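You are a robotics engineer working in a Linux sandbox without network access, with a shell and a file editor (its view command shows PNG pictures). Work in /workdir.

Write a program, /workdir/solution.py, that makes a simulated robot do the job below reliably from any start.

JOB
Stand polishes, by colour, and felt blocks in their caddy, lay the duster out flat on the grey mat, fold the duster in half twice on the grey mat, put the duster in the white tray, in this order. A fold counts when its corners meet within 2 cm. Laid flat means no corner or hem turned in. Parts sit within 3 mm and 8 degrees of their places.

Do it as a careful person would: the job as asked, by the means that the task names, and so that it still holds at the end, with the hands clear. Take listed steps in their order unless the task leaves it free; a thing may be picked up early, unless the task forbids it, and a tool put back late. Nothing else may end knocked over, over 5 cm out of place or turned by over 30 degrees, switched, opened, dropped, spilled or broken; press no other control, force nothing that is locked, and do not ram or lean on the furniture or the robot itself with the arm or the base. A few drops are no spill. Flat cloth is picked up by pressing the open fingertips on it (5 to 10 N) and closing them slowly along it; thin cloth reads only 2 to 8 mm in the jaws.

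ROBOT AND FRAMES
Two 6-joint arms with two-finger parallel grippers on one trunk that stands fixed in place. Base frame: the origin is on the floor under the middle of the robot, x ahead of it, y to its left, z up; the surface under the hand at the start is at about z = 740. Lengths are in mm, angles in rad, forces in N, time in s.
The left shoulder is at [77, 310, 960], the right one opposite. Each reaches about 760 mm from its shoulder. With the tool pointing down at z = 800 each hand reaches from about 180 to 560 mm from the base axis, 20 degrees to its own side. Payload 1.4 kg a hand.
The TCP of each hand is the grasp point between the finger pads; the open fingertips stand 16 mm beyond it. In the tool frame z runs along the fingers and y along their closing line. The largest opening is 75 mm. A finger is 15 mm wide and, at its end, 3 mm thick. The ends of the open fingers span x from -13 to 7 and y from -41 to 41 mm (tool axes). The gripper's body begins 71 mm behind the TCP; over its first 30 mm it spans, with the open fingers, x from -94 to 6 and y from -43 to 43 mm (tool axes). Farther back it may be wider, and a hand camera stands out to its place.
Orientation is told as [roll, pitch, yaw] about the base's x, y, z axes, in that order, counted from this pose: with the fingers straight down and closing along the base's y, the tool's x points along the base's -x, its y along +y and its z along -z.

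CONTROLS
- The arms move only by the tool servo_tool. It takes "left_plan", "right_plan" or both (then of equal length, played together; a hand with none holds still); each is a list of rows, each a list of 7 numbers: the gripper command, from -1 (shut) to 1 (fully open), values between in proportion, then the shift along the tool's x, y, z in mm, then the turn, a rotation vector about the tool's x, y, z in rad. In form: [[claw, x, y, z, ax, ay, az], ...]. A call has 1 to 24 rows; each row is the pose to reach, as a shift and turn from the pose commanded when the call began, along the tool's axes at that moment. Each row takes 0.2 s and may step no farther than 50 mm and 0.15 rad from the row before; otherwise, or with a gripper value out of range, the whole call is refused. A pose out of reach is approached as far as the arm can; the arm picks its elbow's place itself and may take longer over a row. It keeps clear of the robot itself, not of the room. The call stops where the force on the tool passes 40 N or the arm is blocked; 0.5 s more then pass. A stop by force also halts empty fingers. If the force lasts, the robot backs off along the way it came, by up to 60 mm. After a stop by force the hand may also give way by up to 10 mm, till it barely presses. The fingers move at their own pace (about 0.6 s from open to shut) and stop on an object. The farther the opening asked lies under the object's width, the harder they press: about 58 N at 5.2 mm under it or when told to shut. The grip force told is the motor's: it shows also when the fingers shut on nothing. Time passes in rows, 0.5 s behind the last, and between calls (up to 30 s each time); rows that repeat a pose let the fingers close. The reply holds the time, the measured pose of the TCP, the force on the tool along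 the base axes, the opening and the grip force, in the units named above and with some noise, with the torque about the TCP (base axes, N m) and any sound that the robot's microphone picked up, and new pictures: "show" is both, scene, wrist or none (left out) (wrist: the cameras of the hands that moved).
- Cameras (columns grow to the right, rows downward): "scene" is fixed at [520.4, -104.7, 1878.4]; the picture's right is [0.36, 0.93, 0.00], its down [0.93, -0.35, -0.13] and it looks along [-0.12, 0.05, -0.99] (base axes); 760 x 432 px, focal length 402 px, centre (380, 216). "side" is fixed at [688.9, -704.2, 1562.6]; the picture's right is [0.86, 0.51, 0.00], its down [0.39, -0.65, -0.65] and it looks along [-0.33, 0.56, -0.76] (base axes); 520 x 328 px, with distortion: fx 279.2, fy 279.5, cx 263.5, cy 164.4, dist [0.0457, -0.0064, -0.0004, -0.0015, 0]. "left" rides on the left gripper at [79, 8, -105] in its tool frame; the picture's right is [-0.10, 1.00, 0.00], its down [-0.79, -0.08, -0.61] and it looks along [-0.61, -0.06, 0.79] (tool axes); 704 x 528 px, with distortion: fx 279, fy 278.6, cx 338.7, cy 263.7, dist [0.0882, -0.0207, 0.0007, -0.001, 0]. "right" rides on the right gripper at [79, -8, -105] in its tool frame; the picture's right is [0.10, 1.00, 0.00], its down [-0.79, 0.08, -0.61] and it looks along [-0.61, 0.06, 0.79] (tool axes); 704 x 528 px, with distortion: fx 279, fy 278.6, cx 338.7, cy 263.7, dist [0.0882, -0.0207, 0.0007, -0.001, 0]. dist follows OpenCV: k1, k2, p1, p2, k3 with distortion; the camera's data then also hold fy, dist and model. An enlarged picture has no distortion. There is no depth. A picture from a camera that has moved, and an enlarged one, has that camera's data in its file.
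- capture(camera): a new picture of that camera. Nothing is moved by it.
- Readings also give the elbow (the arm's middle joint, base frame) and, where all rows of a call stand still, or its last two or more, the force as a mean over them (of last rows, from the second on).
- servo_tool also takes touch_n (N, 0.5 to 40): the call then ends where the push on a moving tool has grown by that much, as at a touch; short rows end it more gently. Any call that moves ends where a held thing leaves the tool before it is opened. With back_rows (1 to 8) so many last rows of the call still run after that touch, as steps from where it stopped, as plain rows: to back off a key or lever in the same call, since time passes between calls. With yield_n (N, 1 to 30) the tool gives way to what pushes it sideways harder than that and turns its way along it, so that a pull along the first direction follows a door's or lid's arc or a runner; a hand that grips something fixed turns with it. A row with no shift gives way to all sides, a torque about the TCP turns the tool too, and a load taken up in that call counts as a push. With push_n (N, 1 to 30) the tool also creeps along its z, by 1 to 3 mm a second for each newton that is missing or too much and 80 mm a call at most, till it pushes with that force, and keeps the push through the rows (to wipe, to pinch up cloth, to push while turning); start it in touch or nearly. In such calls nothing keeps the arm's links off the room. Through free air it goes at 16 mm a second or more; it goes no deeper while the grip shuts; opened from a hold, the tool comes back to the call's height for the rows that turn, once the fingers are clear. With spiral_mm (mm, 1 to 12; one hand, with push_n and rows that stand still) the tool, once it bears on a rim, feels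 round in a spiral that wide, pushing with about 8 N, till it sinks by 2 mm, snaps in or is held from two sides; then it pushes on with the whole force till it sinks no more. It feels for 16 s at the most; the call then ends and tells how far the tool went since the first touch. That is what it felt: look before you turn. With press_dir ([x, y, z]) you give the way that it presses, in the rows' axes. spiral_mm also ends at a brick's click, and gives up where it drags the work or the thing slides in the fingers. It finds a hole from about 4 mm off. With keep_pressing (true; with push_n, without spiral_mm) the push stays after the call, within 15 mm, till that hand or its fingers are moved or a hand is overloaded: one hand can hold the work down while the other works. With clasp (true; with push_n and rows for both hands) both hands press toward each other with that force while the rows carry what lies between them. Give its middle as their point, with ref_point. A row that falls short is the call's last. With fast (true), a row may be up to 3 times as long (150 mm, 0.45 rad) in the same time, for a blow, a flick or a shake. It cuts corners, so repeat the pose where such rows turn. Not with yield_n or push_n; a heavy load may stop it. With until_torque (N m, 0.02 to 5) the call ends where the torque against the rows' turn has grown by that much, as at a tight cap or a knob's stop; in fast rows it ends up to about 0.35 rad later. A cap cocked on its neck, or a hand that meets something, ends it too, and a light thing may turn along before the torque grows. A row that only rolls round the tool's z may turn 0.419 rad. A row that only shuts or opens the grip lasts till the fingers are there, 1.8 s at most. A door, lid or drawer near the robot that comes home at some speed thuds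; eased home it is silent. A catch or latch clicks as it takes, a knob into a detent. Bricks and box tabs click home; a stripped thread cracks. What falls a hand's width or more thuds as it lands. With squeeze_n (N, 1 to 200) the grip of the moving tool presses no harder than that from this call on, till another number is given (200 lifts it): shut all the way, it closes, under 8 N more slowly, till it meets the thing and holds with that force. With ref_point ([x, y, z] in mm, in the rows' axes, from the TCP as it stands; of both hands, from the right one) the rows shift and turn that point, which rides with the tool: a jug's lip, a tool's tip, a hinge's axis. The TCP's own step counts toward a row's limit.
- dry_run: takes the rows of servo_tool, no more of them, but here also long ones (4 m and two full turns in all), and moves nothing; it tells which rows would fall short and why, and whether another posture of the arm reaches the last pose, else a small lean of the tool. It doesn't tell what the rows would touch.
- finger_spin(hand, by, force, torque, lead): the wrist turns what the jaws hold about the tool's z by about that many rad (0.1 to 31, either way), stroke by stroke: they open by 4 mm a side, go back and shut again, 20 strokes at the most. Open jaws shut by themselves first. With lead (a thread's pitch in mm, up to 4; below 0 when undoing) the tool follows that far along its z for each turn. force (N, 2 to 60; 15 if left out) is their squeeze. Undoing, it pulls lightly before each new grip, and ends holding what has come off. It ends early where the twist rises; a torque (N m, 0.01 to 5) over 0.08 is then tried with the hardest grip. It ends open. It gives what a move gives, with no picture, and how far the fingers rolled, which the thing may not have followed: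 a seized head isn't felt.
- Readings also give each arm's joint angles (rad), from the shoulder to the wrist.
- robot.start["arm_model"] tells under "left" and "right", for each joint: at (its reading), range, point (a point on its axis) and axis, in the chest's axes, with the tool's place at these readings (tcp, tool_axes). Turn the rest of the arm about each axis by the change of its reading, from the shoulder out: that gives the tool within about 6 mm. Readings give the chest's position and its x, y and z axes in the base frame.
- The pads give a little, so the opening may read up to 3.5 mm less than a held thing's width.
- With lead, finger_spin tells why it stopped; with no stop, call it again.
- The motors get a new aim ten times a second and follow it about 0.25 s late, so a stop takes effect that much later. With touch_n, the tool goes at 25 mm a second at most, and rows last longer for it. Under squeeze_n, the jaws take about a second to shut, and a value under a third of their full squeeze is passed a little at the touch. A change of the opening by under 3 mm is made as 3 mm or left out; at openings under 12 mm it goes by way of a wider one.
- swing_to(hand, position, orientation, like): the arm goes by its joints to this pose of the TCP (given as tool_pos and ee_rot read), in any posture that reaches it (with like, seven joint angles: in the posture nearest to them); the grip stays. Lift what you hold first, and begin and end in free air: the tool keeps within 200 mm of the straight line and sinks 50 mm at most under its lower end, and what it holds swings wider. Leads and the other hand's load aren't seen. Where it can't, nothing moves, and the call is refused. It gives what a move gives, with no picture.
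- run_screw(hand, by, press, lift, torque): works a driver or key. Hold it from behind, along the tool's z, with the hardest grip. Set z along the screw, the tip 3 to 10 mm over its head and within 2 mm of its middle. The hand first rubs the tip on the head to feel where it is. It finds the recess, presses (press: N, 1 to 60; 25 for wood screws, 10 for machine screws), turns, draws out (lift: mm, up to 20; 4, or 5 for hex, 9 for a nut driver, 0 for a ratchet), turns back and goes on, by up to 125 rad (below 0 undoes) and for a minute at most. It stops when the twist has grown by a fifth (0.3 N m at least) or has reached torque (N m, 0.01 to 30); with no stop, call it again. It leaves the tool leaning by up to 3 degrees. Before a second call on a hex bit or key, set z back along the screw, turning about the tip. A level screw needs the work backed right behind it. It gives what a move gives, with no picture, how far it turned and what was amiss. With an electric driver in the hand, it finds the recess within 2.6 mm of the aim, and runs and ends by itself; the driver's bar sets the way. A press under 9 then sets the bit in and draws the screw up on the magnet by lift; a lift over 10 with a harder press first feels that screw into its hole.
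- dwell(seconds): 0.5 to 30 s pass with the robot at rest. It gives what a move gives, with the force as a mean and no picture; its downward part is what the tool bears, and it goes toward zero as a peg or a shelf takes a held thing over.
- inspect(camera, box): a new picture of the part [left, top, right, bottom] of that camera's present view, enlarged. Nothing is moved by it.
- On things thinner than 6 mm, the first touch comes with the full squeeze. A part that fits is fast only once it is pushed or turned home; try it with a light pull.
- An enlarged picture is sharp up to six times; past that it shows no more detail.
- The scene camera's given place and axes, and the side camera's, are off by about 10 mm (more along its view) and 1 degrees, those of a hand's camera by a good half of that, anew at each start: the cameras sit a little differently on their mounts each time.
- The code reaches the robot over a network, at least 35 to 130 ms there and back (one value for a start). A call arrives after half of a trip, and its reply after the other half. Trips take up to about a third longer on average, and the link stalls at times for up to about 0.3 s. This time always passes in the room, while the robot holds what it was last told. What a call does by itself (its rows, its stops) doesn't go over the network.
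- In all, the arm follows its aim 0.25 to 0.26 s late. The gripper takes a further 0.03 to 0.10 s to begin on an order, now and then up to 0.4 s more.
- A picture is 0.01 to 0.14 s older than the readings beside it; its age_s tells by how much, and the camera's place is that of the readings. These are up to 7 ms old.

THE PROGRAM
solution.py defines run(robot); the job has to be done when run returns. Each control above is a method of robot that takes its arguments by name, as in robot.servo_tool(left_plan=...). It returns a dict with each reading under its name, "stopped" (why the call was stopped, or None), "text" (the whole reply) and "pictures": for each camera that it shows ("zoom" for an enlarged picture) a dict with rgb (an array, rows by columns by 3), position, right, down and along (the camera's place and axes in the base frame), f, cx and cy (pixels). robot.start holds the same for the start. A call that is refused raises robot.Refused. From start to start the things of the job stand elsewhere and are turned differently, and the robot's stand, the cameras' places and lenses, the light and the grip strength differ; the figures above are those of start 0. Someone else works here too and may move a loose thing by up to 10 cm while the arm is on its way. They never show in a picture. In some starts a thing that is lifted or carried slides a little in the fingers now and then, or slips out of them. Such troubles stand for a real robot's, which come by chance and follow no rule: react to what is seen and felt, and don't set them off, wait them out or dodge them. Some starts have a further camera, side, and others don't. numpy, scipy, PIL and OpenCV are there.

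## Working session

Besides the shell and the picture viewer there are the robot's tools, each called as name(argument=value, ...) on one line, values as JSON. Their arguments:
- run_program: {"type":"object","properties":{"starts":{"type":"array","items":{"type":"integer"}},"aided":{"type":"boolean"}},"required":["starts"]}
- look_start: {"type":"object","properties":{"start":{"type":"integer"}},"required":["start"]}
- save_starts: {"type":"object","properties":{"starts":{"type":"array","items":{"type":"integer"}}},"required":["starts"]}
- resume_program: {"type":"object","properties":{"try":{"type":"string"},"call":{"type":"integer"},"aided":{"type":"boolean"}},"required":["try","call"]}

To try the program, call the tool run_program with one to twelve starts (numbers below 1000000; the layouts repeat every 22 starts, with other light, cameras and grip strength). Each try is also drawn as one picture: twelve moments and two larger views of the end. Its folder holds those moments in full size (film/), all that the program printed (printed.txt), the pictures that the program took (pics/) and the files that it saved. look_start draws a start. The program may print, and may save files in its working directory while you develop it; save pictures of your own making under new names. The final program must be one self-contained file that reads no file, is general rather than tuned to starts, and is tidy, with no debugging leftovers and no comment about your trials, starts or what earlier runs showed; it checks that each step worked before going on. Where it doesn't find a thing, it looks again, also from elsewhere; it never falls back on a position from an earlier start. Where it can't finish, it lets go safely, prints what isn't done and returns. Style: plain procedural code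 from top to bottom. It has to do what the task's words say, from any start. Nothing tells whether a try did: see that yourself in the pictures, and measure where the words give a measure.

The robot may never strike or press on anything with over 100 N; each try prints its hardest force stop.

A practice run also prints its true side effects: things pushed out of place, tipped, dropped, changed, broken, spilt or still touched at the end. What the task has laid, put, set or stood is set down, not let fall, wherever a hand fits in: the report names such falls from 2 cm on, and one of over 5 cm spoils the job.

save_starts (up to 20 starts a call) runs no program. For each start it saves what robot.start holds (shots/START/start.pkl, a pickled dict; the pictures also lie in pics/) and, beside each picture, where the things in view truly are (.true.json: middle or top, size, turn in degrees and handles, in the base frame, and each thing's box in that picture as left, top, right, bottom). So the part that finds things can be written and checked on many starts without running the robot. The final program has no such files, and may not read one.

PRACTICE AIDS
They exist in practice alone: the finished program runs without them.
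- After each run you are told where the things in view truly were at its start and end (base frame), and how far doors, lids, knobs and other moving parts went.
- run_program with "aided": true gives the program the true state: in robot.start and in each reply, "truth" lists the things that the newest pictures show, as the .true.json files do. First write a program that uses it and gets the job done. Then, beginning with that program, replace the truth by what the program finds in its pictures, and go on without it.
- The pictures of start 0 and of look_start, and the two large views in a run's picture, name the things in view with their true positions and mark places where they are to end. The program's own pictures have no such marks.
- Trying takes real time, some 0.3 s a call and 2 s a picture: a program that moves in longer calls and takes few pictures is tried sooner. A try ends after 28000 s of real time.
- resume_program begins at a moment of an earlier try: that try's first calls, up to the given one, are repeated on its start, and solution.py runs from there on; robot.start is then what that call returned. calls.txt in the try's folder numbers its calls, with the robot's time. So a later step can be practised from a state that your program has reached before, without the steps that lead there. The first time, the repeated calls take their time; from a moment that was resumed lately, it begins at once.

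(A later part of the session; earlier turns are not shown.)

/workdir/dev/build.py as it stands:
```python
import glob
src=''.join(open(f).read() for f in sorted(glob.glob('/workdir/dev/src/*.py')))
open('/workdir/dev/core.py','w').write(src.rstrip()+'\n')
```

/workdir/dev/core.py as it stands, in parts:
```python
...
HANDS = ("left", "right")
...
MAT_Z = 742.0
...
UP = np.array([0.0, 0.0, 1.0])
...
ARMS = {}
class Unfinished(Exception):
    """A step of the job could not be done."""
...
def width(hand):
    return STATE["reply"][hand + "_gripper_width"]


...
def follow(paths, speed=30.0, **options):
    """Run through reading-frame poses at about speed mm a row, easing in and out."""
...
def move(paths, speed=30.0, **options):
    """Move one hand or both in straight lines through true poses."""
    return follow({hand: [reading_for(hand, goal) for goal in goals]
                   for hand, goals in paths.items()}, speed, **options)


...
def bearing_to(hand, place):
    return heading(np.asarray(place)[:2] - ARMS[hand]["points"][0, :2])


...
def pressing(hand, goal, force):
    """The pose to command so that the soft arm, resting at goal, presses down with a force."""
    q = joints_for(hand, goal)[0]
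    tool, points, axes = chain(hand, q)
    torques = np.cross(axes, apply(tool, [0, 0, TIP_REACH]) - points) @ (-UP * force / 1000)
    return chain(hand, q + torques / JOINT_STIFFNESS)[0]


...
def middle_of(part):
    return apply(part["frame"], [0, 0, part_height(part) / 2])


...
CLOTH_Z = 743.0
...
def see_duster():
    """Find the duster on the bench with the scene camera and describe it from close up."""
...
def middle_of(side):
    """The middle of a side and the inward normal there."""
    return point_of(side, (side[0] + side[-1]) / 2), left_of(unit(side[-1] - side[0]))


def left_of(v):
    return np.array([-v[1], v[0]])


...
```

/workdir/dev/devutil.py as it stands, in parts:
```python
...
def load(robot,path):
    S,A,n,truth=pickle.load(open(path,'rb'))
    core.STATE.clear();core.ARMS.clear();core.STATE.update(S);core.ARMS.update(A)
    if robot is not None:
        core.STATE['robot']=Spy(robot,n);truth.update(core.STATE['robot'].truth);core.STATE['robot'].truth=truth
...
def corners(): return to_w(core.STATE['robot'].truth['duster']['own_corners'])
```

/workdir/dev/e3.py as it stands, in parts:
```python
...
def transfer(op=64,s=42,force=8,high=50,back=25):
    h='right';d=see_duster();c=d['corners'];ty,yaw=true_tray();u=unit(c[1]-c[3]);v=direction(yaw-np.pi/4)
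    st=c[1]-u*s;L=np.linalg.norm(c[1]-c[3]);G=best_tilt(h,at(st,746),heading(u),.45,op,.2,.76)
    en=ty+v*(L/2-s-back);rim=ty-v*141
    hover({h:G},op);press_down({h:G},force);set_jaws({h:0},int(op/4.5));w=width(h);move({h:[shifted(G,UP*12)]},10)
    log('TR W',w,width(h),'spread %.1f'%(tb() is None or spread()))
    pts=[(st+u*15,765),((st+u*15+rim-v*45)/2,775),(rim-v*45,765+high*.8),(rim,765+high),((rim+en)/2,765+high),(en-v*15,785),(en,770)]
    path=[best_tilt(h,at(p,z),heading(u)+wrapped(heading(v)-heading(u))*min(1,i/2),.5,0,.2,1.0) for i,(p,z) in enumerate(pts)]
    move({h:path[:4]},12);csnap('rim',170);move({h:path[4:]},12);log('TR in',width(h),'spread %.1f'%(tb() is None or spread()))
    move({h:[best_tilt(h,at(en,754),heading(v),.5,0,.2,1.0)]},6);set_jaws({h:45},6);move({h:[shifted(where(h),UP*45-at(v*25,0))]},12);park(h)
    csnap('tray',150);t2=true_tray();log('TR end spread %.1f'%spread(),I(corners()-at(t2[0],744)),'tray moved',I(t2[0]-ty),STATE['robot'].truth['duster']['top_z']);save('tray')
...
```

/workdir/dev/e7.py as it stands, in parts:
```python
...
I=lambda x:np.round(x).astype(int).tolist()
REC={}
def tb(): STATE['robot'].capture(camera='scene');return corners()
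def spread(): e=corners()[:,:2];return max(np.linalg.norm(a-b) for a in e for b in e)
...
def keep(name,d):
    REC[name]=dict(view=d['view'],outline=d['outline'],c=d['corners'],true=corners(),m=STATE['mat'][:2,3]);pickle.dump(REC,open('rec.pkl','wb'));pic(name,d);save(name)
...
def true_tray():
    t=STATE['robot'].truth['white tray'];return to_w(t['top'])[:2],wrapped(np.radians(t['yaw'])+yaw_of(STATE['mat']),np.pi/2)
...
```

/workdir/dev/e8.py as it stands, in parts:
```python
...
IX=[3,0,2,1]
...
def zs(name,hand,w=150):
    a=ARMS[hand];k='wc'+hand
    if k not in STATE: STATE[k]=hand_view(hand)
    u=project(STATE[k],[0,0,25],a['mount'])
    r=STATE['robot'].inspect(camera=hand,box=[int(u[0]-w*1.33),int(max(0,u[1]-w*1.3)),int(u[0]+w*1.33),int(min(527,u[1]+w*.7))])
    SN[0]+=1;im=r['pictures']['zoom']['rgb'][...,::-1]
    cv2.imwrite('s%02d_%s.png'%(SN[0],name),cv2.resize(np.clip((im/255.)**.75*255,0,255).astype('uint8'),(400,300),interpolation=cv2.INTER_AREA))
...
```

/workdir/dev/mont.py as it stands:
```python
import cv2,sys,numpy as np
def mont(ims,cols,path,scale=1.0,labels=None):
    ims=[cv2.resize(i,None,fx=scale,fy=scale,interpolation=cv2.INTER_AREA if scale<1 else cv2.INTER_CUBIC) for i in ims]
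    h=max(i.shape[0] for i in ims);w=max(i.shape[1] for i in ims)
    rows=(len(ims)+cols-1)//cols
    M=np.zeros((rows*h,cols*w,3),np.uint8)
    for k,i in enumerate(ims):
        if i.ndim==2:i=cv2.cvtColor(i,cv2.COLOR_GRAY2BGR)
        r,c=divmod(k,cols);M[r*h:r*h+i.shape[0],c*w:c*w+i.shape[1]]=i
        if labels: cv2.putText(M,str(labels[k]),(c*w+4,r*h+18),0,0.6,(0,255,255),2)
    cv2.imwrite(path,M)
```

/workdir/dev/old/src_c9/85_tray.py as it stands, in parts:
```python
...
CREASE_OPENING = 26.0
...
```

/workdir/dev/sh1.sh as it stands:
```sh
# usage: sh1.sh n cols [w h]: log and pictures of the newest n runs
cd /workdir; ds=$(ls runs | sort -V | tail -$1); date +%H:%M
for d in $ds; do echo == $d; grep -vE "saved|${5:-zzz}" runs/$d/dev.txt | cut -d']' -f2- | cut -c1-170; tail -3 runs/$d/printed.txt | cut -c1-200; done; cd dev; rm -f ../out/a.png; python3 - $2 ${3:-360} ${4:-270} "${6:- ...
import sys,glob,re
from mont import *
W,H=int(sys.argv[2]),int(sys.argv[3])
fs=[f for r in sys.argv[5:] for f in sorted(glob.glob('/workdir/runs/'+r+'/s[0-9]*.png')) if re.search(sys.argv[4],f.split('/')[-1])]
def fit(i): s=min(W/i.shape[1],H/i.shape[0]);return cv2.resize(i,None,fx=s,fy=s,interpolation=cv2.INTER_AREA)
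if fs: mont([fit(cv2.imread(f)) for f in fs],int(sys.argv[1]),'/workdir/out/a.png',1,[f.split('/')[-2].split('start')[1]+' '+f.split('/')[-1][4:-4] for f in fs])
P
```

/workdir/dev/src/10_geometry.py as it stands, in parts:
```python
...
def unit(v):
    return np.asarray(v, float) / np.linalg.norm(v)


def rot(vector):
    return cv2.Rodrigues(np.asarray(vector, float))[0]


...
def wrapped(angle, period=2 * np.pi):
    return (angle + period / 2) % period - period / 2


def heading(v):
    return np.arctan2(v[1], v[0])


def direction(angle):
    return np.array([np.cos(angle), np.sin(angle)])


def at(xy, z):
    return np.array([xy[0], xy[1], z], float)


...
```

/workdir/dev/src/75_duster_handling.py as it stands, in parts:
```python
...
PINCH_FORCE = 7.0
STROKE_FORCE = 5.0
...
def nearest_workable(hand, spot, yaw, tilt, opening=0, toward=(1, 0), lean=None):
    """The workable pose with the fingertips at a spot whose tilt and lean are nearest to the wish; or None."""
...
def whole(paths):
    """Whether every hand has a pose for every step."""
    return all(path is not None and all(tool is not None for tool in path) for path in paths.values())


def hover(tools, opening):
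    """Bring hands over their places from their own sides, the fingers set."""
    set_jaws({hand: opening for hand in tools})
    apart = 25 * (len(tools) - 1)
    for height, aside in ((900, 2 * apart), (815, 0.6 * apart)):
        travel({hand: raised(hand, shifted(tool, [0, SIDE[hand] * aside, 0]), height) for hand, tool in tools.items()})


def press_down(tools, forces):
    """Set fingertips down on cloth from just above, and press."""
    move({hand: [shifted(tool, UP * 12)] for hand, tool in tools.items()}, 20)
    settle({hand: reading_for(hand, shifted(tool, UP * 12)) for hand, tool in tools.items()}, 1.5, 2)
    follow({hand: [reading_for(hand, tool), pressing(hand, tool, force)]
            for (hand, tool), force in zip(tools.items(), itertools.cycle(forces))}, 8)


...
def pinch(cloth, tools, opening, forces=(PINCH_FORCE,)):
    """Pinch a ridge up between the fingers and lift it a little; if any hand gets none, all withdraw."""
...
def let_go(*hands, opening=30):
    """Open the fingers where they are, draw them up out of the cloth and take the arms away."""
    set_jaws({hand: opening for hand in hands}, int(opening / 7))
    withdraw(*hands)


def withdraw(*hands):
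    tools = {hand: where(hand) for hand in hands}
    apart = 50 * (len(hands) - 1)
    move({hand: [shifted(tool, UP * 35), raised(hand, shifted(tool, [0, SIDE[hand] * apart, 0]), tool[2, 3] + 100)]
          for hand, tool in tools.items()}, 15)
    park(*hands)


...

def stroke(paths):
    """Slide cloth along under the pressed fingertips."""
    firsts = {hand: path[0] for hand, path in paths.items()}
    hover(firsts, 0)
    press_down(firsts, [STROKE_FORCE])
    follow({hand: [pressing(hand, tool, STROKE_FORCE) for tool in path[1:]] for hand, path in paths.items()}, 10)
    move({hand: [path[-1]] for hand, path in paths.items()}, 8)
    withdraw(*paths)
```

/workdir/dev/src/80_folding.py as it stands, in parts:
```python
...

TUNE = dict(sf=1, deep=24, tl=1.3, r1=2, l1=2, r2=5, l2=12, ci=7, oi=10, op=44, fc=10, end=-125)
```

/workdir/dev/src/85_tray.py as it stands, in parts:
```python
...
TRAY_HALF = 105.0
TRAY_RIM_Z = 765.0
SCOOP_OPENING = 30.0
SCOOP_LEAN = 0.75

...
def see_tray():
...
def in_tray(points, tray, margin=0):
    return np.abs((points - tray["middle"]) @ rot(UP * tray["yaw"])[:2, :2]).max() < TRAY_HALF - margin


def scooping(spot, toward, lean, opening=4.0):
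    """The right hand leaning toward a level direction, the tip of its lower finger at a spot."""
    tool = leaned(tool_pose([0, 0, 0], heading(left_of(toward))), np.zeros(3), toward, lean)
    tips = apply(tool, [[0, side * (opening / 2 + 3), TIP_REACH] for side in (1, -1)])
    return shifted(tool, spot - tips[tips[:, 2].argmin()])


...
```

```bash
cd /workdir/dev && cp src/85_tray.py old/tray_scoop.py && python3 - <<'P'
p='src/85_tray.py';s=open(p).read()
s=s[:s.index("def scooping")]+'''def last_crease(cloth, inward):
    """The side of the folded duster whose inward normal is nearest to a direction."""
    return max(cloth["sides"], key=lambda side: middle_of(side)[1] @ inward)


def turning_path(hand, middle, shift, turn, swing):
    """Poses for open fingertips that shift and turn the folded duster under them."""
    lever = 25 * unit(ARMS[hand]["points"][0, :2] - middle - shift)
    yaw = bearing_to(hand, middle + shift) + swing
    return [nearest_workable(hand, at(middle + shift * part + rot(UP * turn * (part - 1))[:2, :2] @ lever, STACK_Z),
                             yaw + turn * (part - 1), 0.35, SLIDE_OPENING) for part in np.linspace(0, 1, 7)]


def bring_to_rim(tray):
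    """Slide the folded duster to the tray's left rim, its last crease leading."""
    way, inward = direction(tray["yaw"] + np.pi / 2), direction(0)
    for _ in range(6):
        cloth = see_duster()
        inward = middle_of(last_crease(cloth, inward))[1]
        turn = wrapped(heading(way) - heading(inward), 2 * np.pi)
        shift = tray["middle"] + way * (TRAY_HALF + 115) - cloth["middle"]
        log_slide(turn, shift)
        if abs(turn) < 0.14 and abs(shift @ left_of(way)) < 9 and -22 < shift @ way < 16:
            return cloth
        wishes = [(0, turn), (-0.1, turn), (0, turn / 2)] if turn > 0.6 else [(1, turn), (0.6, turn), (0.5, 0)]
        for (share, angle), hand, swing in itertools.product(wishes, HANDS[::-1], (0, 0.3, -0.3, 0.6)):
            path = turning_path(hand, cloth["middle"], share * shift, angle, swing + angle / 2 * (turn > 0.6))
            if whole({hand: path}):
                stroke({hand: path}, SLIDE_OPENING, PINCH_FORCE)
                inward = direction(heading(inward) + 0.85 * angle)
                break
    raise Unfinished("the folded duster could not be slid to the tray")


def draw_into_tray(cloth, tray, inset):
    """Clamp the folded duster by its last crease and draw it low over the rim."""
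    way = direction(tray["yaw"] + np.pi / 2)
    edge, inward = middle_of(last_crease(cloth, way))
    spots = [at(edge + inset * inward, CLOTH_Z + 1), at(edge - 5 * way, MAT_Z + 40),
             *(at(tray["middle"] + way * far, MAT_Z + high)
               for far, high in ((118, 62), (70, 62), (20, 55), (-40, 45), (-68, 28), (-72, 10)))]
    path = [nearest_workable("right", spot, tray["yaw"], 0.68, CREASE_OPENING, way, 0.2) for spot in spots]
    if not whole({"right": path}):
        raise Unfinished("the tray is out of reach")
    if pinch(cloth, {"right": path[0]}, CREASE_OPENING):
        move({"right": path[1:]}, 9)
        let_go("right", opening=18)
'''
s=s.replace("SCOOP_OPENING = 30.0\nSCOOP_LEAN = 0.75","STACK_Z = 747.0\nSLIDE_OPENING = 60.0\nCREASE_OPENING = 28.0")
open(p,'w').write(s)
p='src/75_duster_handling.py';s=open(p).read()
s=s[:s.index("def stroke(paths)")]+'''def stroke(paths, opening=0, force=STROKE_FORCE):
    """Slide cloth along under the pressed fingertips."""
    firsts = {hand: path[0] for hand, path in paths.items()}
    hover(firsts, opening)
    press_down(firsts, [force])
    follow({hand: [pressing(hand, tool, force) for tool in path[1:]] for hand, path in paths.items()}, 10)
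    move({hand: [path[-1]] for hand, path in paths.items()}, 8)
    withdraw(*paths)
'''
open(p,'w').write(s)
P
python3 build.py; grep -n "def wrapped" -A4 src/10_geometry.py; cat >> e8.py <<'P'
def log_slide(turn,shift): log('SL',round(turn,2),I(shift),'max %.1f'%spread())
core.log_slide=log_slide
def step3():
    tray=see_tray();t=true_tray();d=bring_to_rim(tray);keep('staged',d)
    for n in range(2):
        draw_into_tray(d,tray,6+3*n);d=see_duster();e=corners();t2=true_tray();R=rot(UP*(t2[1]+np.pi/2))[:2,:2];o=(d['outline']-t2[0])@R
        log('TR max %.1f'%spread(),I((e-e.mean(0))[IX,:2]@R),'z',I(e[:,2]-744),'box',I([o.min(0),o.max(0)]),'moved',I(t2[0]-t[0]));keep('tray',d)
        if in_tray(d['middle'],tray): break
P
```

```text
47:def wrapped(angle, period=2 * np.pi):
48-    return (angle + period / 2) % period - period / 2
49-
50-
51-def heading(v):
```

resume_program(try="074_start9", call=232, aided=true)

```text
start 9: the program ran to its end; ended at 560 s after 65 calls; force stops 0; side effects: none; picture: runs/077_start9/film.png
truly, at the start (base frame, mm): polish caddy middle [543.0, 451.0, 757.0], turned -108.0 degrees; coarse polish middle [373.0, 373.0, 786.0], turned -140.0 degrees; medium polish middle [405.0, 307.0, 786.0], turned -84.0 degrees; fine polish middle [308.0, 565.0, 786.0], turned -32.0 degrees; felt block middle [340.0, 494.0, 772.0], turned 58.0 degrees; felt block middle [278.0, 361.0, 772.0], turned 131.0 degrees; duster middle [349.0, -351.0, 741.0], its own corners [[188.0, -199.0, 735.0], [197.0, -501.0, 741.0], [501.0, -496.0, 741.0], [491.0, -195.0, 742.0]], 100% lying open; grey mat top [425.0, 70.0, 742.0], turned -90.0 degrees; white tray top [657.0, -248.0, 744.0], turned -89.0 degrees
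truly, at the end (base frame, mm): polish caddy middle [543.0, 451.0, 757.0], turned -108.0 degrees; coarse polish middle [373.0, 373.0, 786.0], turned -140.0 degrees; medium polish middle [405.0, 307.0, 786.0], turned -84.0 degrees; fine polish middle [308.0, 565.0, 786.0], turned -32.0 degrees; felt block middle [340.0, 494.0, 772.0], turned 58.0 degrees; felt block middle [278.0, 361.0, 772.0], turned 131.0 degrees; duster middle [633.0, -45.0, 746.0], its own corners [[719.0, 16.0, 741.0], [716.0, 7.0, 747.0], [705.0, 24.0, 743.0], [712.0, 20.0, 743.0]], 27% lying open; grey mat top [425.0, 70.0, 742.0], turned -90.0 degrees; white tray top [657.0, -248.0, 744.0], turned -89.0 degrees
```

```bash
cd /workdir/dev && sh sh1.sh 1 3 300 300
```

```text
09:27
== 077_start9
 slot 1
 SL 1.66 [186, -6] max 19.1
 SL 0.02 [189, -4] max 18.4
 SL -0.01 [6, -6] max 17.8
 call 194 servo_tool stopped: stopped in row 5 (right hand): the held thing left the tool; the commanded pose is now the measured one []
 W [('r', 0.0, [-5, -1], 0.7)]
 TR max 20.0 [[4, 1], [-1, -6], [7, 8], [-10, -3]] z [-3, 3, -1, -1] box [[130, -66], [293, 86]] moved [0, 0]
 call 211 servo_tool stopped: stopped in row 5 (right hand): the held thing left the tool; the commanded pose is now the measured one []
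 W [('r', 0.0, [-7, -2], 0.7)]
 TR max 20.2 [[3, 1], [-1, -6], [7, 8], [-10, -3]] z [-3, 3, -1, -1] box [[116, -66], [287, 91]] moved [0, 0]
```

View /workdir/out/a.png

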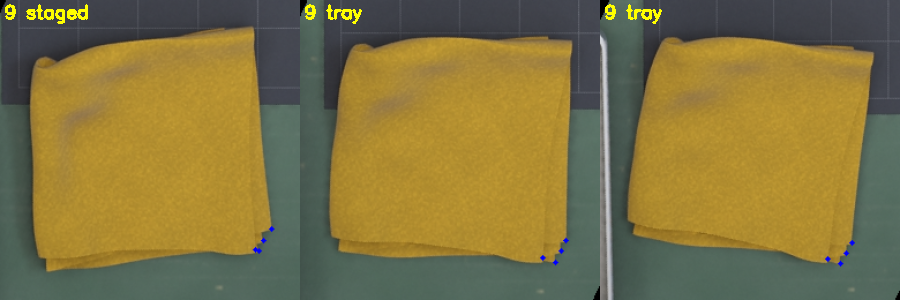

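```bash
cd /workdir/dev && grep "saved staged" ../runs/077_start9/dev.txt; tail -1 ../runs/077_start9/calls.txt; grep -c . ../runs/077_start9/calls.txt; python3 - <<'P'
p='src/85_tray.py';s=open(p).read()
s=s[:s.index("def draw_into_tray")]+'''def draw_into_tray(cloth, tray, opening):
    """Pinch the folded duster behind its last crease, draw it low over the rim and spread the pinch out again."""
    way = direction(tray["yaw"] + np.pi / 2)
    edge, inward = middle_of(last_crease(cloth, way))
    end = opening / 2 - 76
    spots = [at(edge + (opening / 2 + TUNE["ti"]) * inward, STACK_Z), at(edge + 10 * way, MAT_Z + 40),
             *(at(tray["middle"] + way * far, MAT_Z + high)
               for far, high in ((125, 60), (70, 60), (20, 52), (end + 12, 40), (end, 22), (end, 8)))]
    path = [nearest_workable("right", spot, tray["yaw"], 0.68, opening) for spot in spots]
    if not whole({"right": path}):
        raise Unfinished("the tray is out of reach")
    if pinch(cloth, {"right": path[0]}, opening, [TUNE["tf"]]):
        log_hang()
        move({"right": path[1:3]}, 9)
        log_hang()
        move({"right": path[3:]}, 9)
        log_hang()
        follow({"right": [pressing("right", path[-1], 2)]}, 8)
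        let_go("right", opening=opening - 8)
'''
open(p,'w').write(s)
P
sed -i 's/^TUNE = dict(/TUNE = dict(ti=4, tf=9, /' src/80_folding.py; python3 build.py; cat >> e8.py <<'P'
def log_hang():
    e=tb();w=direction(true_tray()[1]+np.pi/2);log('at',I((e-e.mean(0))[IX,:2]@np.array([w,left_of(w)]).T),'max %.0f'%spread(),width('right'))
    if REC.get('pics'): zs('t','right',170)
core.log_hang=log_hang
def step4(op):
    tray=see_tray();t=true_tray();d=see_duster()
    for n in range(2):
        draw_into_tray(d,tray,op+4*n);d=see_duster();e=corners();t2=true_tray();R=rot(UP*(t2[1]+np.pi/2))[:2,:2];o=(d['outline']-t2[0])@R
        log('TR max %.1f'%spread(),I((e-e.mean(0))[IX,:2]@R),'z',I(e[:,2]-744),'box',I([o.min(0),o.max(0)]),'moved',I(t2[0]-t[0]));keep('tray',d)
        if in_tray(d['middle'],tray): break
P
cat > ../solution.py <<'P'
import sys,os; sys.path.insert(0,'/workdir/dev')
from e8 import *
@guarded
def run(robot):
    load(robot,'/workdir/runs/077_start9/staged.pkl');LIMIT[0]=700;REC['pics']=1
    log_hang();step4(58)
P
```

```text
[186 501] saved staged
297 559.6 s inspect
297
```

resume_program(try="077_start9", call=264, aided=true)

```text
start 9: the program ran to its end; ended at 556 s after 32 calls; force stops 0; side effects: none; picture: runs/078_start9/film.png
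truly, at the start (base frame, mm): polish caddy middle [543.0, 451.0, 757.0], turned -108.0 degrees; coarse polish middle [373.0, 373.0, 786.0], turned -140.0 degrees; medium polish middle [405.0, 307.0, 786.0], turned -84.0 degrees; fine polish middle [308.0, 565.0, 786.0], turned -32.0 degrees; felt block middle [340.0, 494.0, 772.0], turned 58.0 degrees; felt block middle [278.0, 361.0, 772.0], turned 131.0 degrees; duster middle [349.0, -351.0, 741.0], its own corners [[188.0, -199.0, 735.0], [197.0, -501.0, 741.0], [501.0, -496.0, 741.0], [491.0, -195.0, 742.0]], 100% lying open; grey mat top [425.0, 70.0, 742.0], turned -90.0 degrees; white tray top [657.0, -248.0, 744.0], turned -89.0 degrees
truly, at the end (base frame, mm): polish caddy middle [543.0, 451.0, 757.0], turned -108.0 degrees; coarse polish middle [373.0, 373.0, 786.0], turned -140.0 degrees; medium polish middle [405.0, 307.0, 786.0], turned -84.0 degrees; fine polish middle [308.0, 565.0, 786.0], turned -32.0 degrees; felt block middle [340.0, 494.0, 772.0], turned 58.0 degrees; felt block middle [278.0, 361.0, 772.0], turned 131.0 degrees; duster middle [642.0, -248.0, 752.0], its own corners [[714.0, -174.0, 776.0], [712.0, -194.0, 750.0], [699.0, -181.0, 750.0], [713.0, -182.0, 748.0]], 24% lying open; grey mat top [425.0, 70.0, 742.0], turned -90.0 degrees; white tray top [660.0, -279.0, 744.0], turned -86.0 degrees
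```

```bash
cd /workdir/dev && sh sh1.sh 1 5 340 300
```

```text
09:33
== 078_start9
 at [[1, 1], [-3, -6], [7, 9], [-5, -5]] max 18 60.1
 W [('r', 7.3, [-8, 0], 0.73)]
 at [[4, 0], [1, -7], [4, 9], [-9, -3]] max 18 7.3
 at [[5, -1], [5, -9], [2, 11], [-12, -1]] max 20 7.1
 at [[-3, -4], [22, -4], [-3, 9], [-16, -2]] max 38 4.2
 TR max 20.1 [[1, -4], [8, -5], [2, 10], [-11, -2]] z [32, 6, 6, 4] box [[-34, -67], [97, 88]] moved [3, -31]
```

View /workdir/out/a.png

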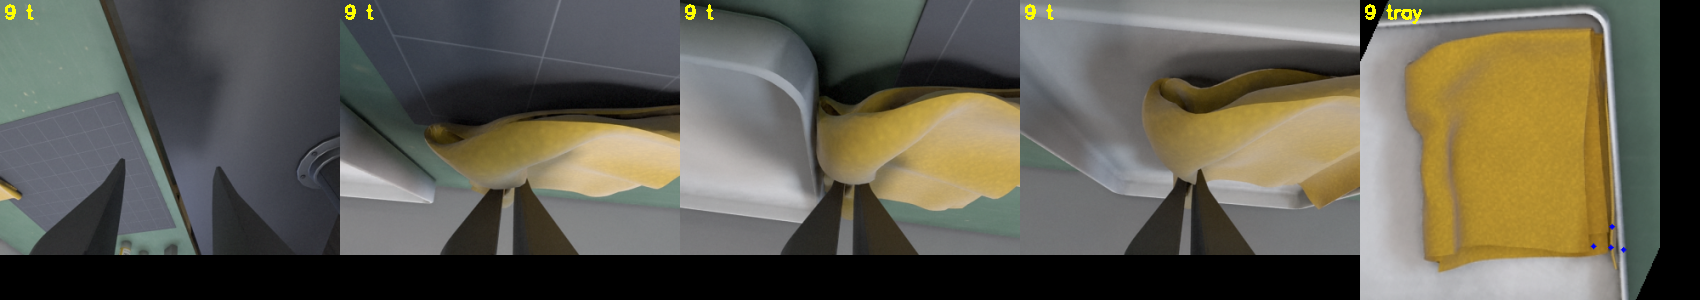

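```bash
cd /workdir/dev && python3 - <<'P'
p='src/85_tray.py';s=open(p).read()
s=s.replace('''at(edge + 10 * way, MAT_Z + 40),
             *(at(tray["middle"] + way * far, MAT_Z + high)
               for far, high in ((125, 60), (70, 60), (20, 52), (end + 12, 40), (end, 22), (end, 8)))]
    path = [nearest_workable("right", spot, tray["yaw"], 0.68, opening) for spot in spots]''','''at(edge + 15 * way, MAT_Z + 55),
             *(at(tray["middle"] + way * far, MAT_Z + high)
               for far, high in ((140, 95), (75, 95), (40, 72), (0, 55), (end + 10, 42), (end, 24), (end, 9)))]
    path = [nearest_workable("right", spot, tray["yaw"], 0.68, opening, way, 0.1) for spot in spots]''').replace("end = opening / 2 - 76","end = opening / 2 - 82").replace("path[1:3]","path[1:4]").replace("path[3:]","path[4:]")
open(p,'w').write(s)
P
sed -i 's/ti=4, tf=9/ti=0, tf=9/' src/80_folding.py; python3 build.py; sed -i 's/log_hang();step4(58)/step4(42)/' ../solution.py
```

```text
(no output)
```

resume_program(try="077_start9", call=264, aided=true)

```text
start 9: the program ran to its end; ended at 544 s after 29 calls; force stops 0; side effects: none; picture: runs/079_start9/film.png
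truly, at the start (base frame, mm): polish caddy middle [543.0, 451.0, 757.0], turned -108.0 degrees; coarse polish middle [373.0, 373.0, 786.0], turned -140.0 degrees; medium polish middle [405.0, 307.0, 786.0], turned -84.0 degrees; fine polish middle [308.0, 565.0, 786.0], turned -32.0 degrees; felt block middle [340.0, 494.0, 772.0], turned 58.0 degrees; felt block middle [278.0, 361.0, 772.0], turned 131.0 degrees; duster middle [349.0, -351.0, 741.0], its own corners [[188.0, -199.0, 735.0], [197.0, -501.0, 741.0], [501.0, -496.0, 741.0], [491.0, -195.0, 742.0]], 100% lying open; grey mat top [425.0, 70.0, 742.0], turned -90.0 degrees; white tray top [657.0, -248.0, 744.0], turned -89.0 degrees
truly, at the end (base frame, mm): polish caddy middle [543.0, 451.0, 757.0], turned -108.0 degrees; coarse polish middle [373.0, 373.0, 786.0], turned -140.0 degrees; medium polish middle [405.0, 307.0, 786.0], turned -84.0 degrees; fine polish middle [308.0, 565.0, 786.0], turned -32.0 degrees; felt block middle [340.0, 494.0, 772.0], turned 58.0 degrees; felt block middle [278.0, 361.0, 772.0], turned 131.0 degrees; duster middle [654.0, -260.0, 749.0], its own corners [[732.0, -182.0, 745.0], [734.0, -224.0, 748.0], [713.0, -181.0, 748.0], [723.0, -182.0, 748.0]], 26% lying open; grey mat top [425.0, 70.0, 742.0], turned -90.0 degrees; white tray top [659.0, -280.0, 744.0], turned -88.0 degrees
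```

```bash
cd /workdir/dev && sh sh1.sh 1 4 340 300
```

```text
09:37
== 079_start9
 W [('r', 3.4, [-8, -3], 0.69)]
 at [[9, 3], [7, -5], [11, 11], [-28, -10]] max 45 3.4
 at [[10, 4], [9, -4], [11, 13], [-30, -12]] max 48 3.4
 at [[10, 3], [11, -6], [10, 13], [-31, -10]] max 48 3.4
 TR max 47.9 [[10, 2], [10, -7], [12, 12], [-32, -7]] z [1, 4, 4, 4] box [[-57, -79], [94, 74]] moved [2, -32]
```

View /workdir/out/a.png

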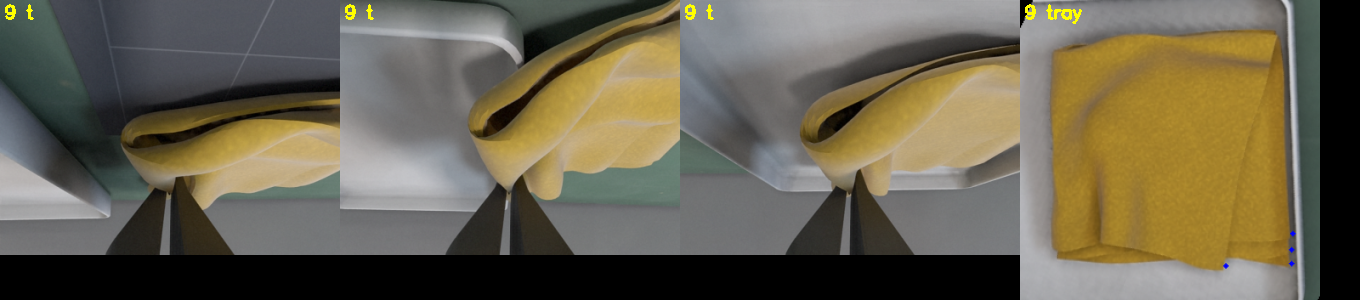

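```bash
cd /workdir/dev; wc -l src/*.py e7.py e8.py devutil.py; cat src/75_duster_handling.py
```

```text
    41 src/00_head.py
    81 src/10_geometry.py
   129 src/20_arm.py
   117 src/30_motion.py
    67 src/33_clearance.py
    22 src/35_touch.py
   146 src/40_camera.py
   153 src/50_calibration.py
   178 src/58_parts_models.py
   170 src/60_parts_survey.py
   153 src/62_parts_planning.py
   192 src/64_parts_handling.py
   126 src/70_duster_vision.py
    98 src/75_duster_handling.py
   133 src/77_laying_out.py
    86 src/80_folding.py
    92 src/85_tray.py
    52 e7.py
   136 e8.py
    51 devutil.py
  2223 total


# ---------------------------------------------------------------- handling cloth

TILTS = np.arange(0.4, 0.73, 0.04)
PINCH_FORCE = 7.0
STROKE_FORCE = 5.0


def leaned(tool, about, toward, angle):
    """The tool swung about a place, so that its fingers point more toward a level direction."""
    pivot = pose(place=about)
    return nudged(pivot, np.r_[0, 0, 0, np.cross(-UP, at(toward, 0)) * angle]) @ inverse(pivot) @ tool


def nearest_workable(hand, spot, yaw, tilt, opening=0, toward=(1, 0), lean=None):
    """The workable pose with the fingertips at a spot whose tilt and lean are nearest to the wish; or None."""
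    leans = [0.0] if lean is None else np.arange(-0.6, 1.45, 0.1)
    changes = np.arange(-0.2, 0.41, 0.05 if lean is None else 0.1)
    for angle, change in sorted(itertools.product(leans, changes), key=lambda o: abs(o[0] - (lean or 0)) + 2 * abs(o[1])):
        tool = leaned(tip_pose(spot, yaw, tilt + change), spot, toward, angle)
        if workable(hand, [tool], opening):
            return tool
    return None


def whole(paths):
    """Whether every hand has a pose for every step."""
    return all(path is not None and all(tool is not None for tool in path) for path in paths.values())


def hover(tools, opening):
    """Bring hands over their places from their own sides, the fingers set."""
    set_jaws({hand: opening for hand in tools})
    apart = 25 * (len(tools) - 1)
    for height, aside in ((900, 2 * apart), (815, 0.6 * apart)):
        travel({hand: raised(hand, shifted(tool, [0, SIDE[hand] * aside, 0]), height) for hand, tool in tools.items()})


def press_down(tools, forces):
    """Set fingertips down on cloth from just above, and press."""
    move({hand: [shifted(tool, UP * 12)] for hand, tool in tools.items()}, 20)
    settle({hand: reading_for(hand, shifted(tool, UP * 12)) for hand, tool in tools.items()}, 1.5, 2)
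    follow({hand: [reading_for(hand, tool), pressing(hand, tool, force)]
            for (hand, tool), force in zip(tools.items(), itertools.cycle(forces))}, 8)


def has_cloth(hand):
    return width(hand) > 1.0


def pinch(cloth, tools, opening, forces=(PINCH_FORCE,)):
    """Pinch a ridge up between the fingers and lift it a little; if any hand gets none, all withdraw."""
    hover(tools, opening)
    if has_moved(cloth):
        withdraw(*tools)
        return False
    press_down(tools, forces)
    log_press(tools)
    set_jaws({hand: 0 for hand in tools}, int(opening / 4.5))
    if all(map(has_cloth, tools)):
        move({hand: [shifted(tool, UP * 15)] for hand, tool in tools.items()}, 10)
    log_pinch(tools)
    if all(map(has_cloth, tools)):
        return True
    follow({hand: [pressing(hand, tool, 4)] for hand, tool in tools.items()}, 8)
    let_go(*tools, opening=opening + 4)
    return False


def let_go(*hands, opening=30):
    """Open the fingers where they are, draw them up out of the cloth and take the arms away."""
    set_jaws({hand: opening for hand in hands}, int(opening / 7))
    withdraw(*hands)


def withdraw(*hands):
    tools = {hand: where(hand) for hand in hands}
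    apart = 50 * (len(hands) - 1)
    move({hand: [shifted(tool, UP * 35), raised(hand, shifted(tool, [0, SIDE[hand] * apart, 0]), tool[2, 3] + 100)]
          for hand, tool in tools.items()}, 15)
    park(*hands)


def sliding_path(hand, spots, swing, opening=0):
    """Poses that draw the fingertips through some spots, pointing away from the shoulder but for a swing."""
    return [nearest_workable(hand, at(spot, CLOTH_Z), bearing_to(hand, spot) - SIDE[hand] * swing, 0.5, opening)
            for spot in spots]


def stroke(paths, opening=0, force=STROKE_FORCE):
    """Slide cloth along under the pressed fingertips."""
    firsts = {hand: path[0] for hand, path in paths.items()}
    hover(firsts, opening)
    press_down(firsts, [force])
    follow({hand: [pressing(hand, tool, force) for tool in path[1:]] for hand, path in paths.items()}, 10)
    move({hand: [path[-1]] for hand, path in paths.items()}, 8)
    withdraw(*paths)
```

```bash
cd /workdir/dev; cat src/80_folding.py src/85_tray.py
```

```text
# ---------------------------------------------------------------- folding

def fold_once(cloth, inset):
    """Pinch both ends of the middle line, let the halves hang together and lay them down.

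    The half whose hem bulges goes beneath, so that it shows along the open side and
    can be pinched there for the second fold. Gives the side that is open (1 near,
    -1 far), or None if a hand got no cloth.
    """
    sides = cloth["sides"]
    way = 1 if bulges(sides[1]).mean() > bulges(sides[3]).mean() else -1
    across = unit(cloth["corners"][2:].mean(0) - cloth["corners"][:2].mean(0))
    trailing = way * left_of(across)
    shift = STATE["mat"][:2, 3] + [50 if way > 0 else -125, 0] - cloth["middle"]
    descent = [(230, 163), (215, 143), (175, 128), (115, 98), (60, 53), (25, 23), (0, 10)]
    for stretch in (1.0, 0.9, 0.8):
        paths = {}
        for hand, side, offset in (("right", sides[0], TUNE["r1"]), ("left", sides[2], TUNE["l1"])):
            inward = -SIDE[hand] * across
            start = point_of(side, (side[0] + side[-1]) / 2 + offset * trailing) + inset * inward
            down = [at(start + shift + trailing * stretch * left, MAT_Z + high) for left, high in descent]
            up = [at(start, 800), at(start, 860), (at(start, 905) + down[0]) / 2]
            paths[hand] = [nearest_workable(hand, at(start, CLOTH_Z), heading(inward), 0.35, 36),
                           *(nearest_workable(hand, spot, heading(inward), 0.35, 30, trailing, lean)
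                             for spot, lean in zip(up + down, [0.1] * 3 + [0.4] * 7))]
        if whole(paths):
            return way if lay_over(cloth, paths, 36, [PINCH_FORCE], 15) else None
    raise Unfinished("the duster lies out of reach")


def lay_over(cloth, paths, opening, forces, speed):
    if not pinch(cloth, {hand: path[0] for hand, path in paths.items()}, opening, forces):
        return False
    move({hand: path[1:] for hand, path in paths.items()}, speed)
    let_go(*paths)
    return True


def turn_strip(cloth, way):
    """Slide the once-folded duster round by a quarter turn, its open side to the right."""
    middle = STATE["mat"][:2, 3]
    along = unit(cloth["corners"][2:].mean(0) - cloth["corners"][:2].mean(0))
    turn = (way + 1) * np.pi / 2 - heading(along)
    shift = np.array([middle[0] - 15, np.clip(-10, middle[1] - 95, middle[1] + 95)]) - cloth["middle"]
    choices = []
    for hand in HANDS:
        lever = SIDE[hand] * (120 * along - way * 50 * left_of(along))
        spots = [cloth["middle"] + shift * [min(1, 2.5 * part), part ** 3] + rot(UP * turn * part)[:2, :2] @ lever
                 for part in np.linspace(0, 1, 9)]
        paths = [(swing, sliding_path(hand, spots, swing)) for swing in (0, 0.4, -0.4, 0.8, -0.8, 1.2)]
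        choices.append([(swing, path) for swing, path in paths if whole({hand: path})])

    def merit(pair):
        apart = min(gap_between_arms({hand: path[k] for hand, (_, path) in zip(HANDS, pair)}, 0) for k in (6, 8))
        return min(apart, 70) - 12 * sum(abs(swing) for swing, _ in pair)

    if not all(choices):
        raise Unfinished("the folded duster lies out of reach")
    stroke({hand: path for hand, (_, path) in zip(HANDS, max(itertools.product(*choices), key=merit))})


def fold_again(cloth, inset):
    """Pinch the strip at the middle of its open side and of its crease, let it hang and lay it toward the robot."""
    sides = cloth["sides"]
    ahead = unit(sides[0][-1] - sides[0][0])
    hem, crease = (sides[0][0] + sides[0][-1]) / 2, (sides[2][0] + sides[2][-1]) / 2
    shift = np.array([STATE["mat"][0, 3] + TUNE["end"] - cloth["middle"][0], 0])
    descent = [(190, 150), (175, 138), (137, 120), (91, 87), (49, 52), (19, 22), (0, 11)]
    paths = {}
    for hand, side, mark, depth, tilt in (("left", sides[2], 0.7 * hem + 0.3 * crease + TUNE["l2"] * ahead, TUNE["ci"], 0.7),
                                          ("right", sides[0], hem + TUNE["r2"] * ahead, TUNE["oi"], 0.3)):
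        inward = -SIDE[hand] * left_of(ahead)
        start = side[np.argsort(np.abs((side - mark) @ ahead))[:7]].mean(0) + (depth + inset) * inward
        down = [at(start + shift + ahead * left, MAT_Z + high) for left, high in descent]
        up = [at(start, 795), at(0.7 * start + 0.3 * down[0][:2], 850)]
        paths[hand] = [nearest_workable(hand, at(start, CLOTH_Z + (hand == "left")), heading(inward), tilt, TUNE["op"]),
                       *(nearest_workable(hand, spot, heading(inward), tilt, 0, ahead, lean)
                         for spot, lean in zip(up + down, [0, 0.1, 0.2, 0.2, 0.25] + [0.3] * 4))]
    if not whole(paths):
        raise Unfinished("the folded duster lies out of reach")
    return lay_over(cloth, paths, TUNE["op"], [TUNE["fc"], PINCH_FORCE], 12)


TUNE = dict(ti=0, tf=9, sf=1, deep=24, tl=1.3, r1=2, l1=2, r2=5, l2=12, ci=7, oi=10, op=44, fc=10, end=-125)


# ---------------------------------------------------------------- into the tray

TRAY_HALF = 105.0
TRAY_RIM_Z = 765.0
STACK_Z = 747.0
SLIDE_OPENING = 60.0
CREASE_OPENING = 28.0


def find_tray(view):
    """The middle and turn of the white tray in a scene view; or None."""
    middle, step = STATE["mat"][:2, 3], 2.0
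    points = plan_grid(middle + [-200, -640], middle + [360, -60], TRAY_RIM_Z - 4, step)
    plan, seen = from_above(view, log_colours(view), points)
    pale = plan.min(-1)
    for lift in (0.55, 0.4, 0.7):
        mask = (seen & (pale > np.median(pale[seen]) + lift)).astype(np.uint8)
        for contour in cv2.findContours(mask, cv2.RETR_EXTERNAL, cv2.CHAIN_APPROX_NONE)[0]:
            place, size, turn = cv2.minAreaRect(points[contour[:, 0, 1], contour[:, 0, 0], :2].astype(np.float32))
            if np.abs(np.array(size) - 2 * TRAY_HALF).max() < 14:
                return {"middle": np.array(place), "yaw": wrapped(np.radians(turn), np.pi / 2)}
    return None


def see_tray():
    middle = STATE["mat"][:2, 3]
    for _ in range(3):
        tray = find_tray(scene_view(middle + [-200, -640], middle + [360, -60], TRAY_RIM_Z))
        if tray:
            return tray
    raise Unfinished("the tray is not to be seen")


def in_tray(points, tray, margin=0):
    return np.abs((points - tray["middle"]) @ rot(UP * tray["yaw"])[:2, :2]).max() < TRAY_HALF - margin


def last_crease(cloth, inward):
    """The side of the folded duster whose inward normal is nearest to a direction."""
    return max(cloth["sides"], key=lambda side: middle_of(side)[1] @ inward)


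def turning_path(hand, middle, shift, turn, swing):
    """Poses for open fingertips that shift and turn the folded duster under them."""
    lever = 25 * unit(ARMS[hand]["points"][0, :2] - middle - shift)
    yaw = bearing_to(hand, middle + shift) + swing
    return [nearest_workable(hand, at(middle + shift * part + rot(UP * turn * (part - 1))[:2, :2] @ lever, STACK_Z),
                             yaw + turn * (part - 1), 0.35, SLIDE_OPENING) for part in np.linspace(0, 1, 7)]


def bring_to_rim(tray):
    """Slide the folded duster to the tray's left rim, its last crease leading."""
    way, inward = direction(tray["yaw"] + np.pi / 2), direction(0)
    for _ in range(6):
        cloth = see_duster()
        inward = middle_of(last_crease(cloth, inward))[1]
        turn = wrapped(heading(way) - heading(inward), 2 * np.pi)
        shift = tray["middle"] + way * (TRAY_HALF + 115) - cloth["middle"]
        log_slide(turn, shift)
        if abs(turn) < 0.14 and abs(shift @ left_of(way)) < 9 and -22 < shift @ way < 16:
            return cloth
        wishes = [(0, turn), (-0.1, turn), (0, turn / 2)] if turn > 0.6 else [(1, turn), (0.6, turn), (0.5, 0)]
        for (share, angle), hand, swing in itertools.product(wishes, HANDS[::-1], (0, 0.3, -0.3, 0.6)):
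            path = turning_path(hand, cloth["middle"], share * shift, angle, swing + angle / 2 * (turn > 0.6))
            if whole({hand: path}):
                stroke({hand: path}, SLIDE_OPENING, PINCH_FORCE)
                inward = direction(heading(inward) + 0.85 * angle)
                break
    raise Unfinished("the folded duster could not be slid to the tray")


def draw_into_tray(cloth, tray, opening):
    """Pinch the folded duster behind its last crease, draw it low over the rim and spread the pinch out again."""
    way = direction(tray["yaw"] + np.pi / 2)
    edge, inward = middle_of(last_crease(cloth, way))
    end = opening / 2 - 82
    spots = [at(edge + (opening / 2 + TUNE["ti"]) * inward, STACK_Z), at(edge + 15 * way, MAT_Z + 55),
             *(at(tray["middle"] + way * far, MAT_Z + high)
               for far, high in ((140, 95), (75, 95), (40, 72), (0, 55), (end + 10, 42), (end, 24), (end, 9)))]
    path = [nearest_workable("right", spot, tray["yaw"], 0.68, opening, way, 0.1) for spot in spots]
    if not whole({"right": path}):
        raise Unfinished("the tray is out of reach")
    if pinch(cloth, {"right": path[0]}, opening, [TUNE["tf"]]):
        log_hang()
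        move({"right": path[1:4]}, 9)
        log_hang()
        move({"right": path[4:]}, 9)
        log_hang()
        follow({"right": [pressing("right", path[-1], 2)]}, 8)
        let_go("right", opening=opening - 8)
```

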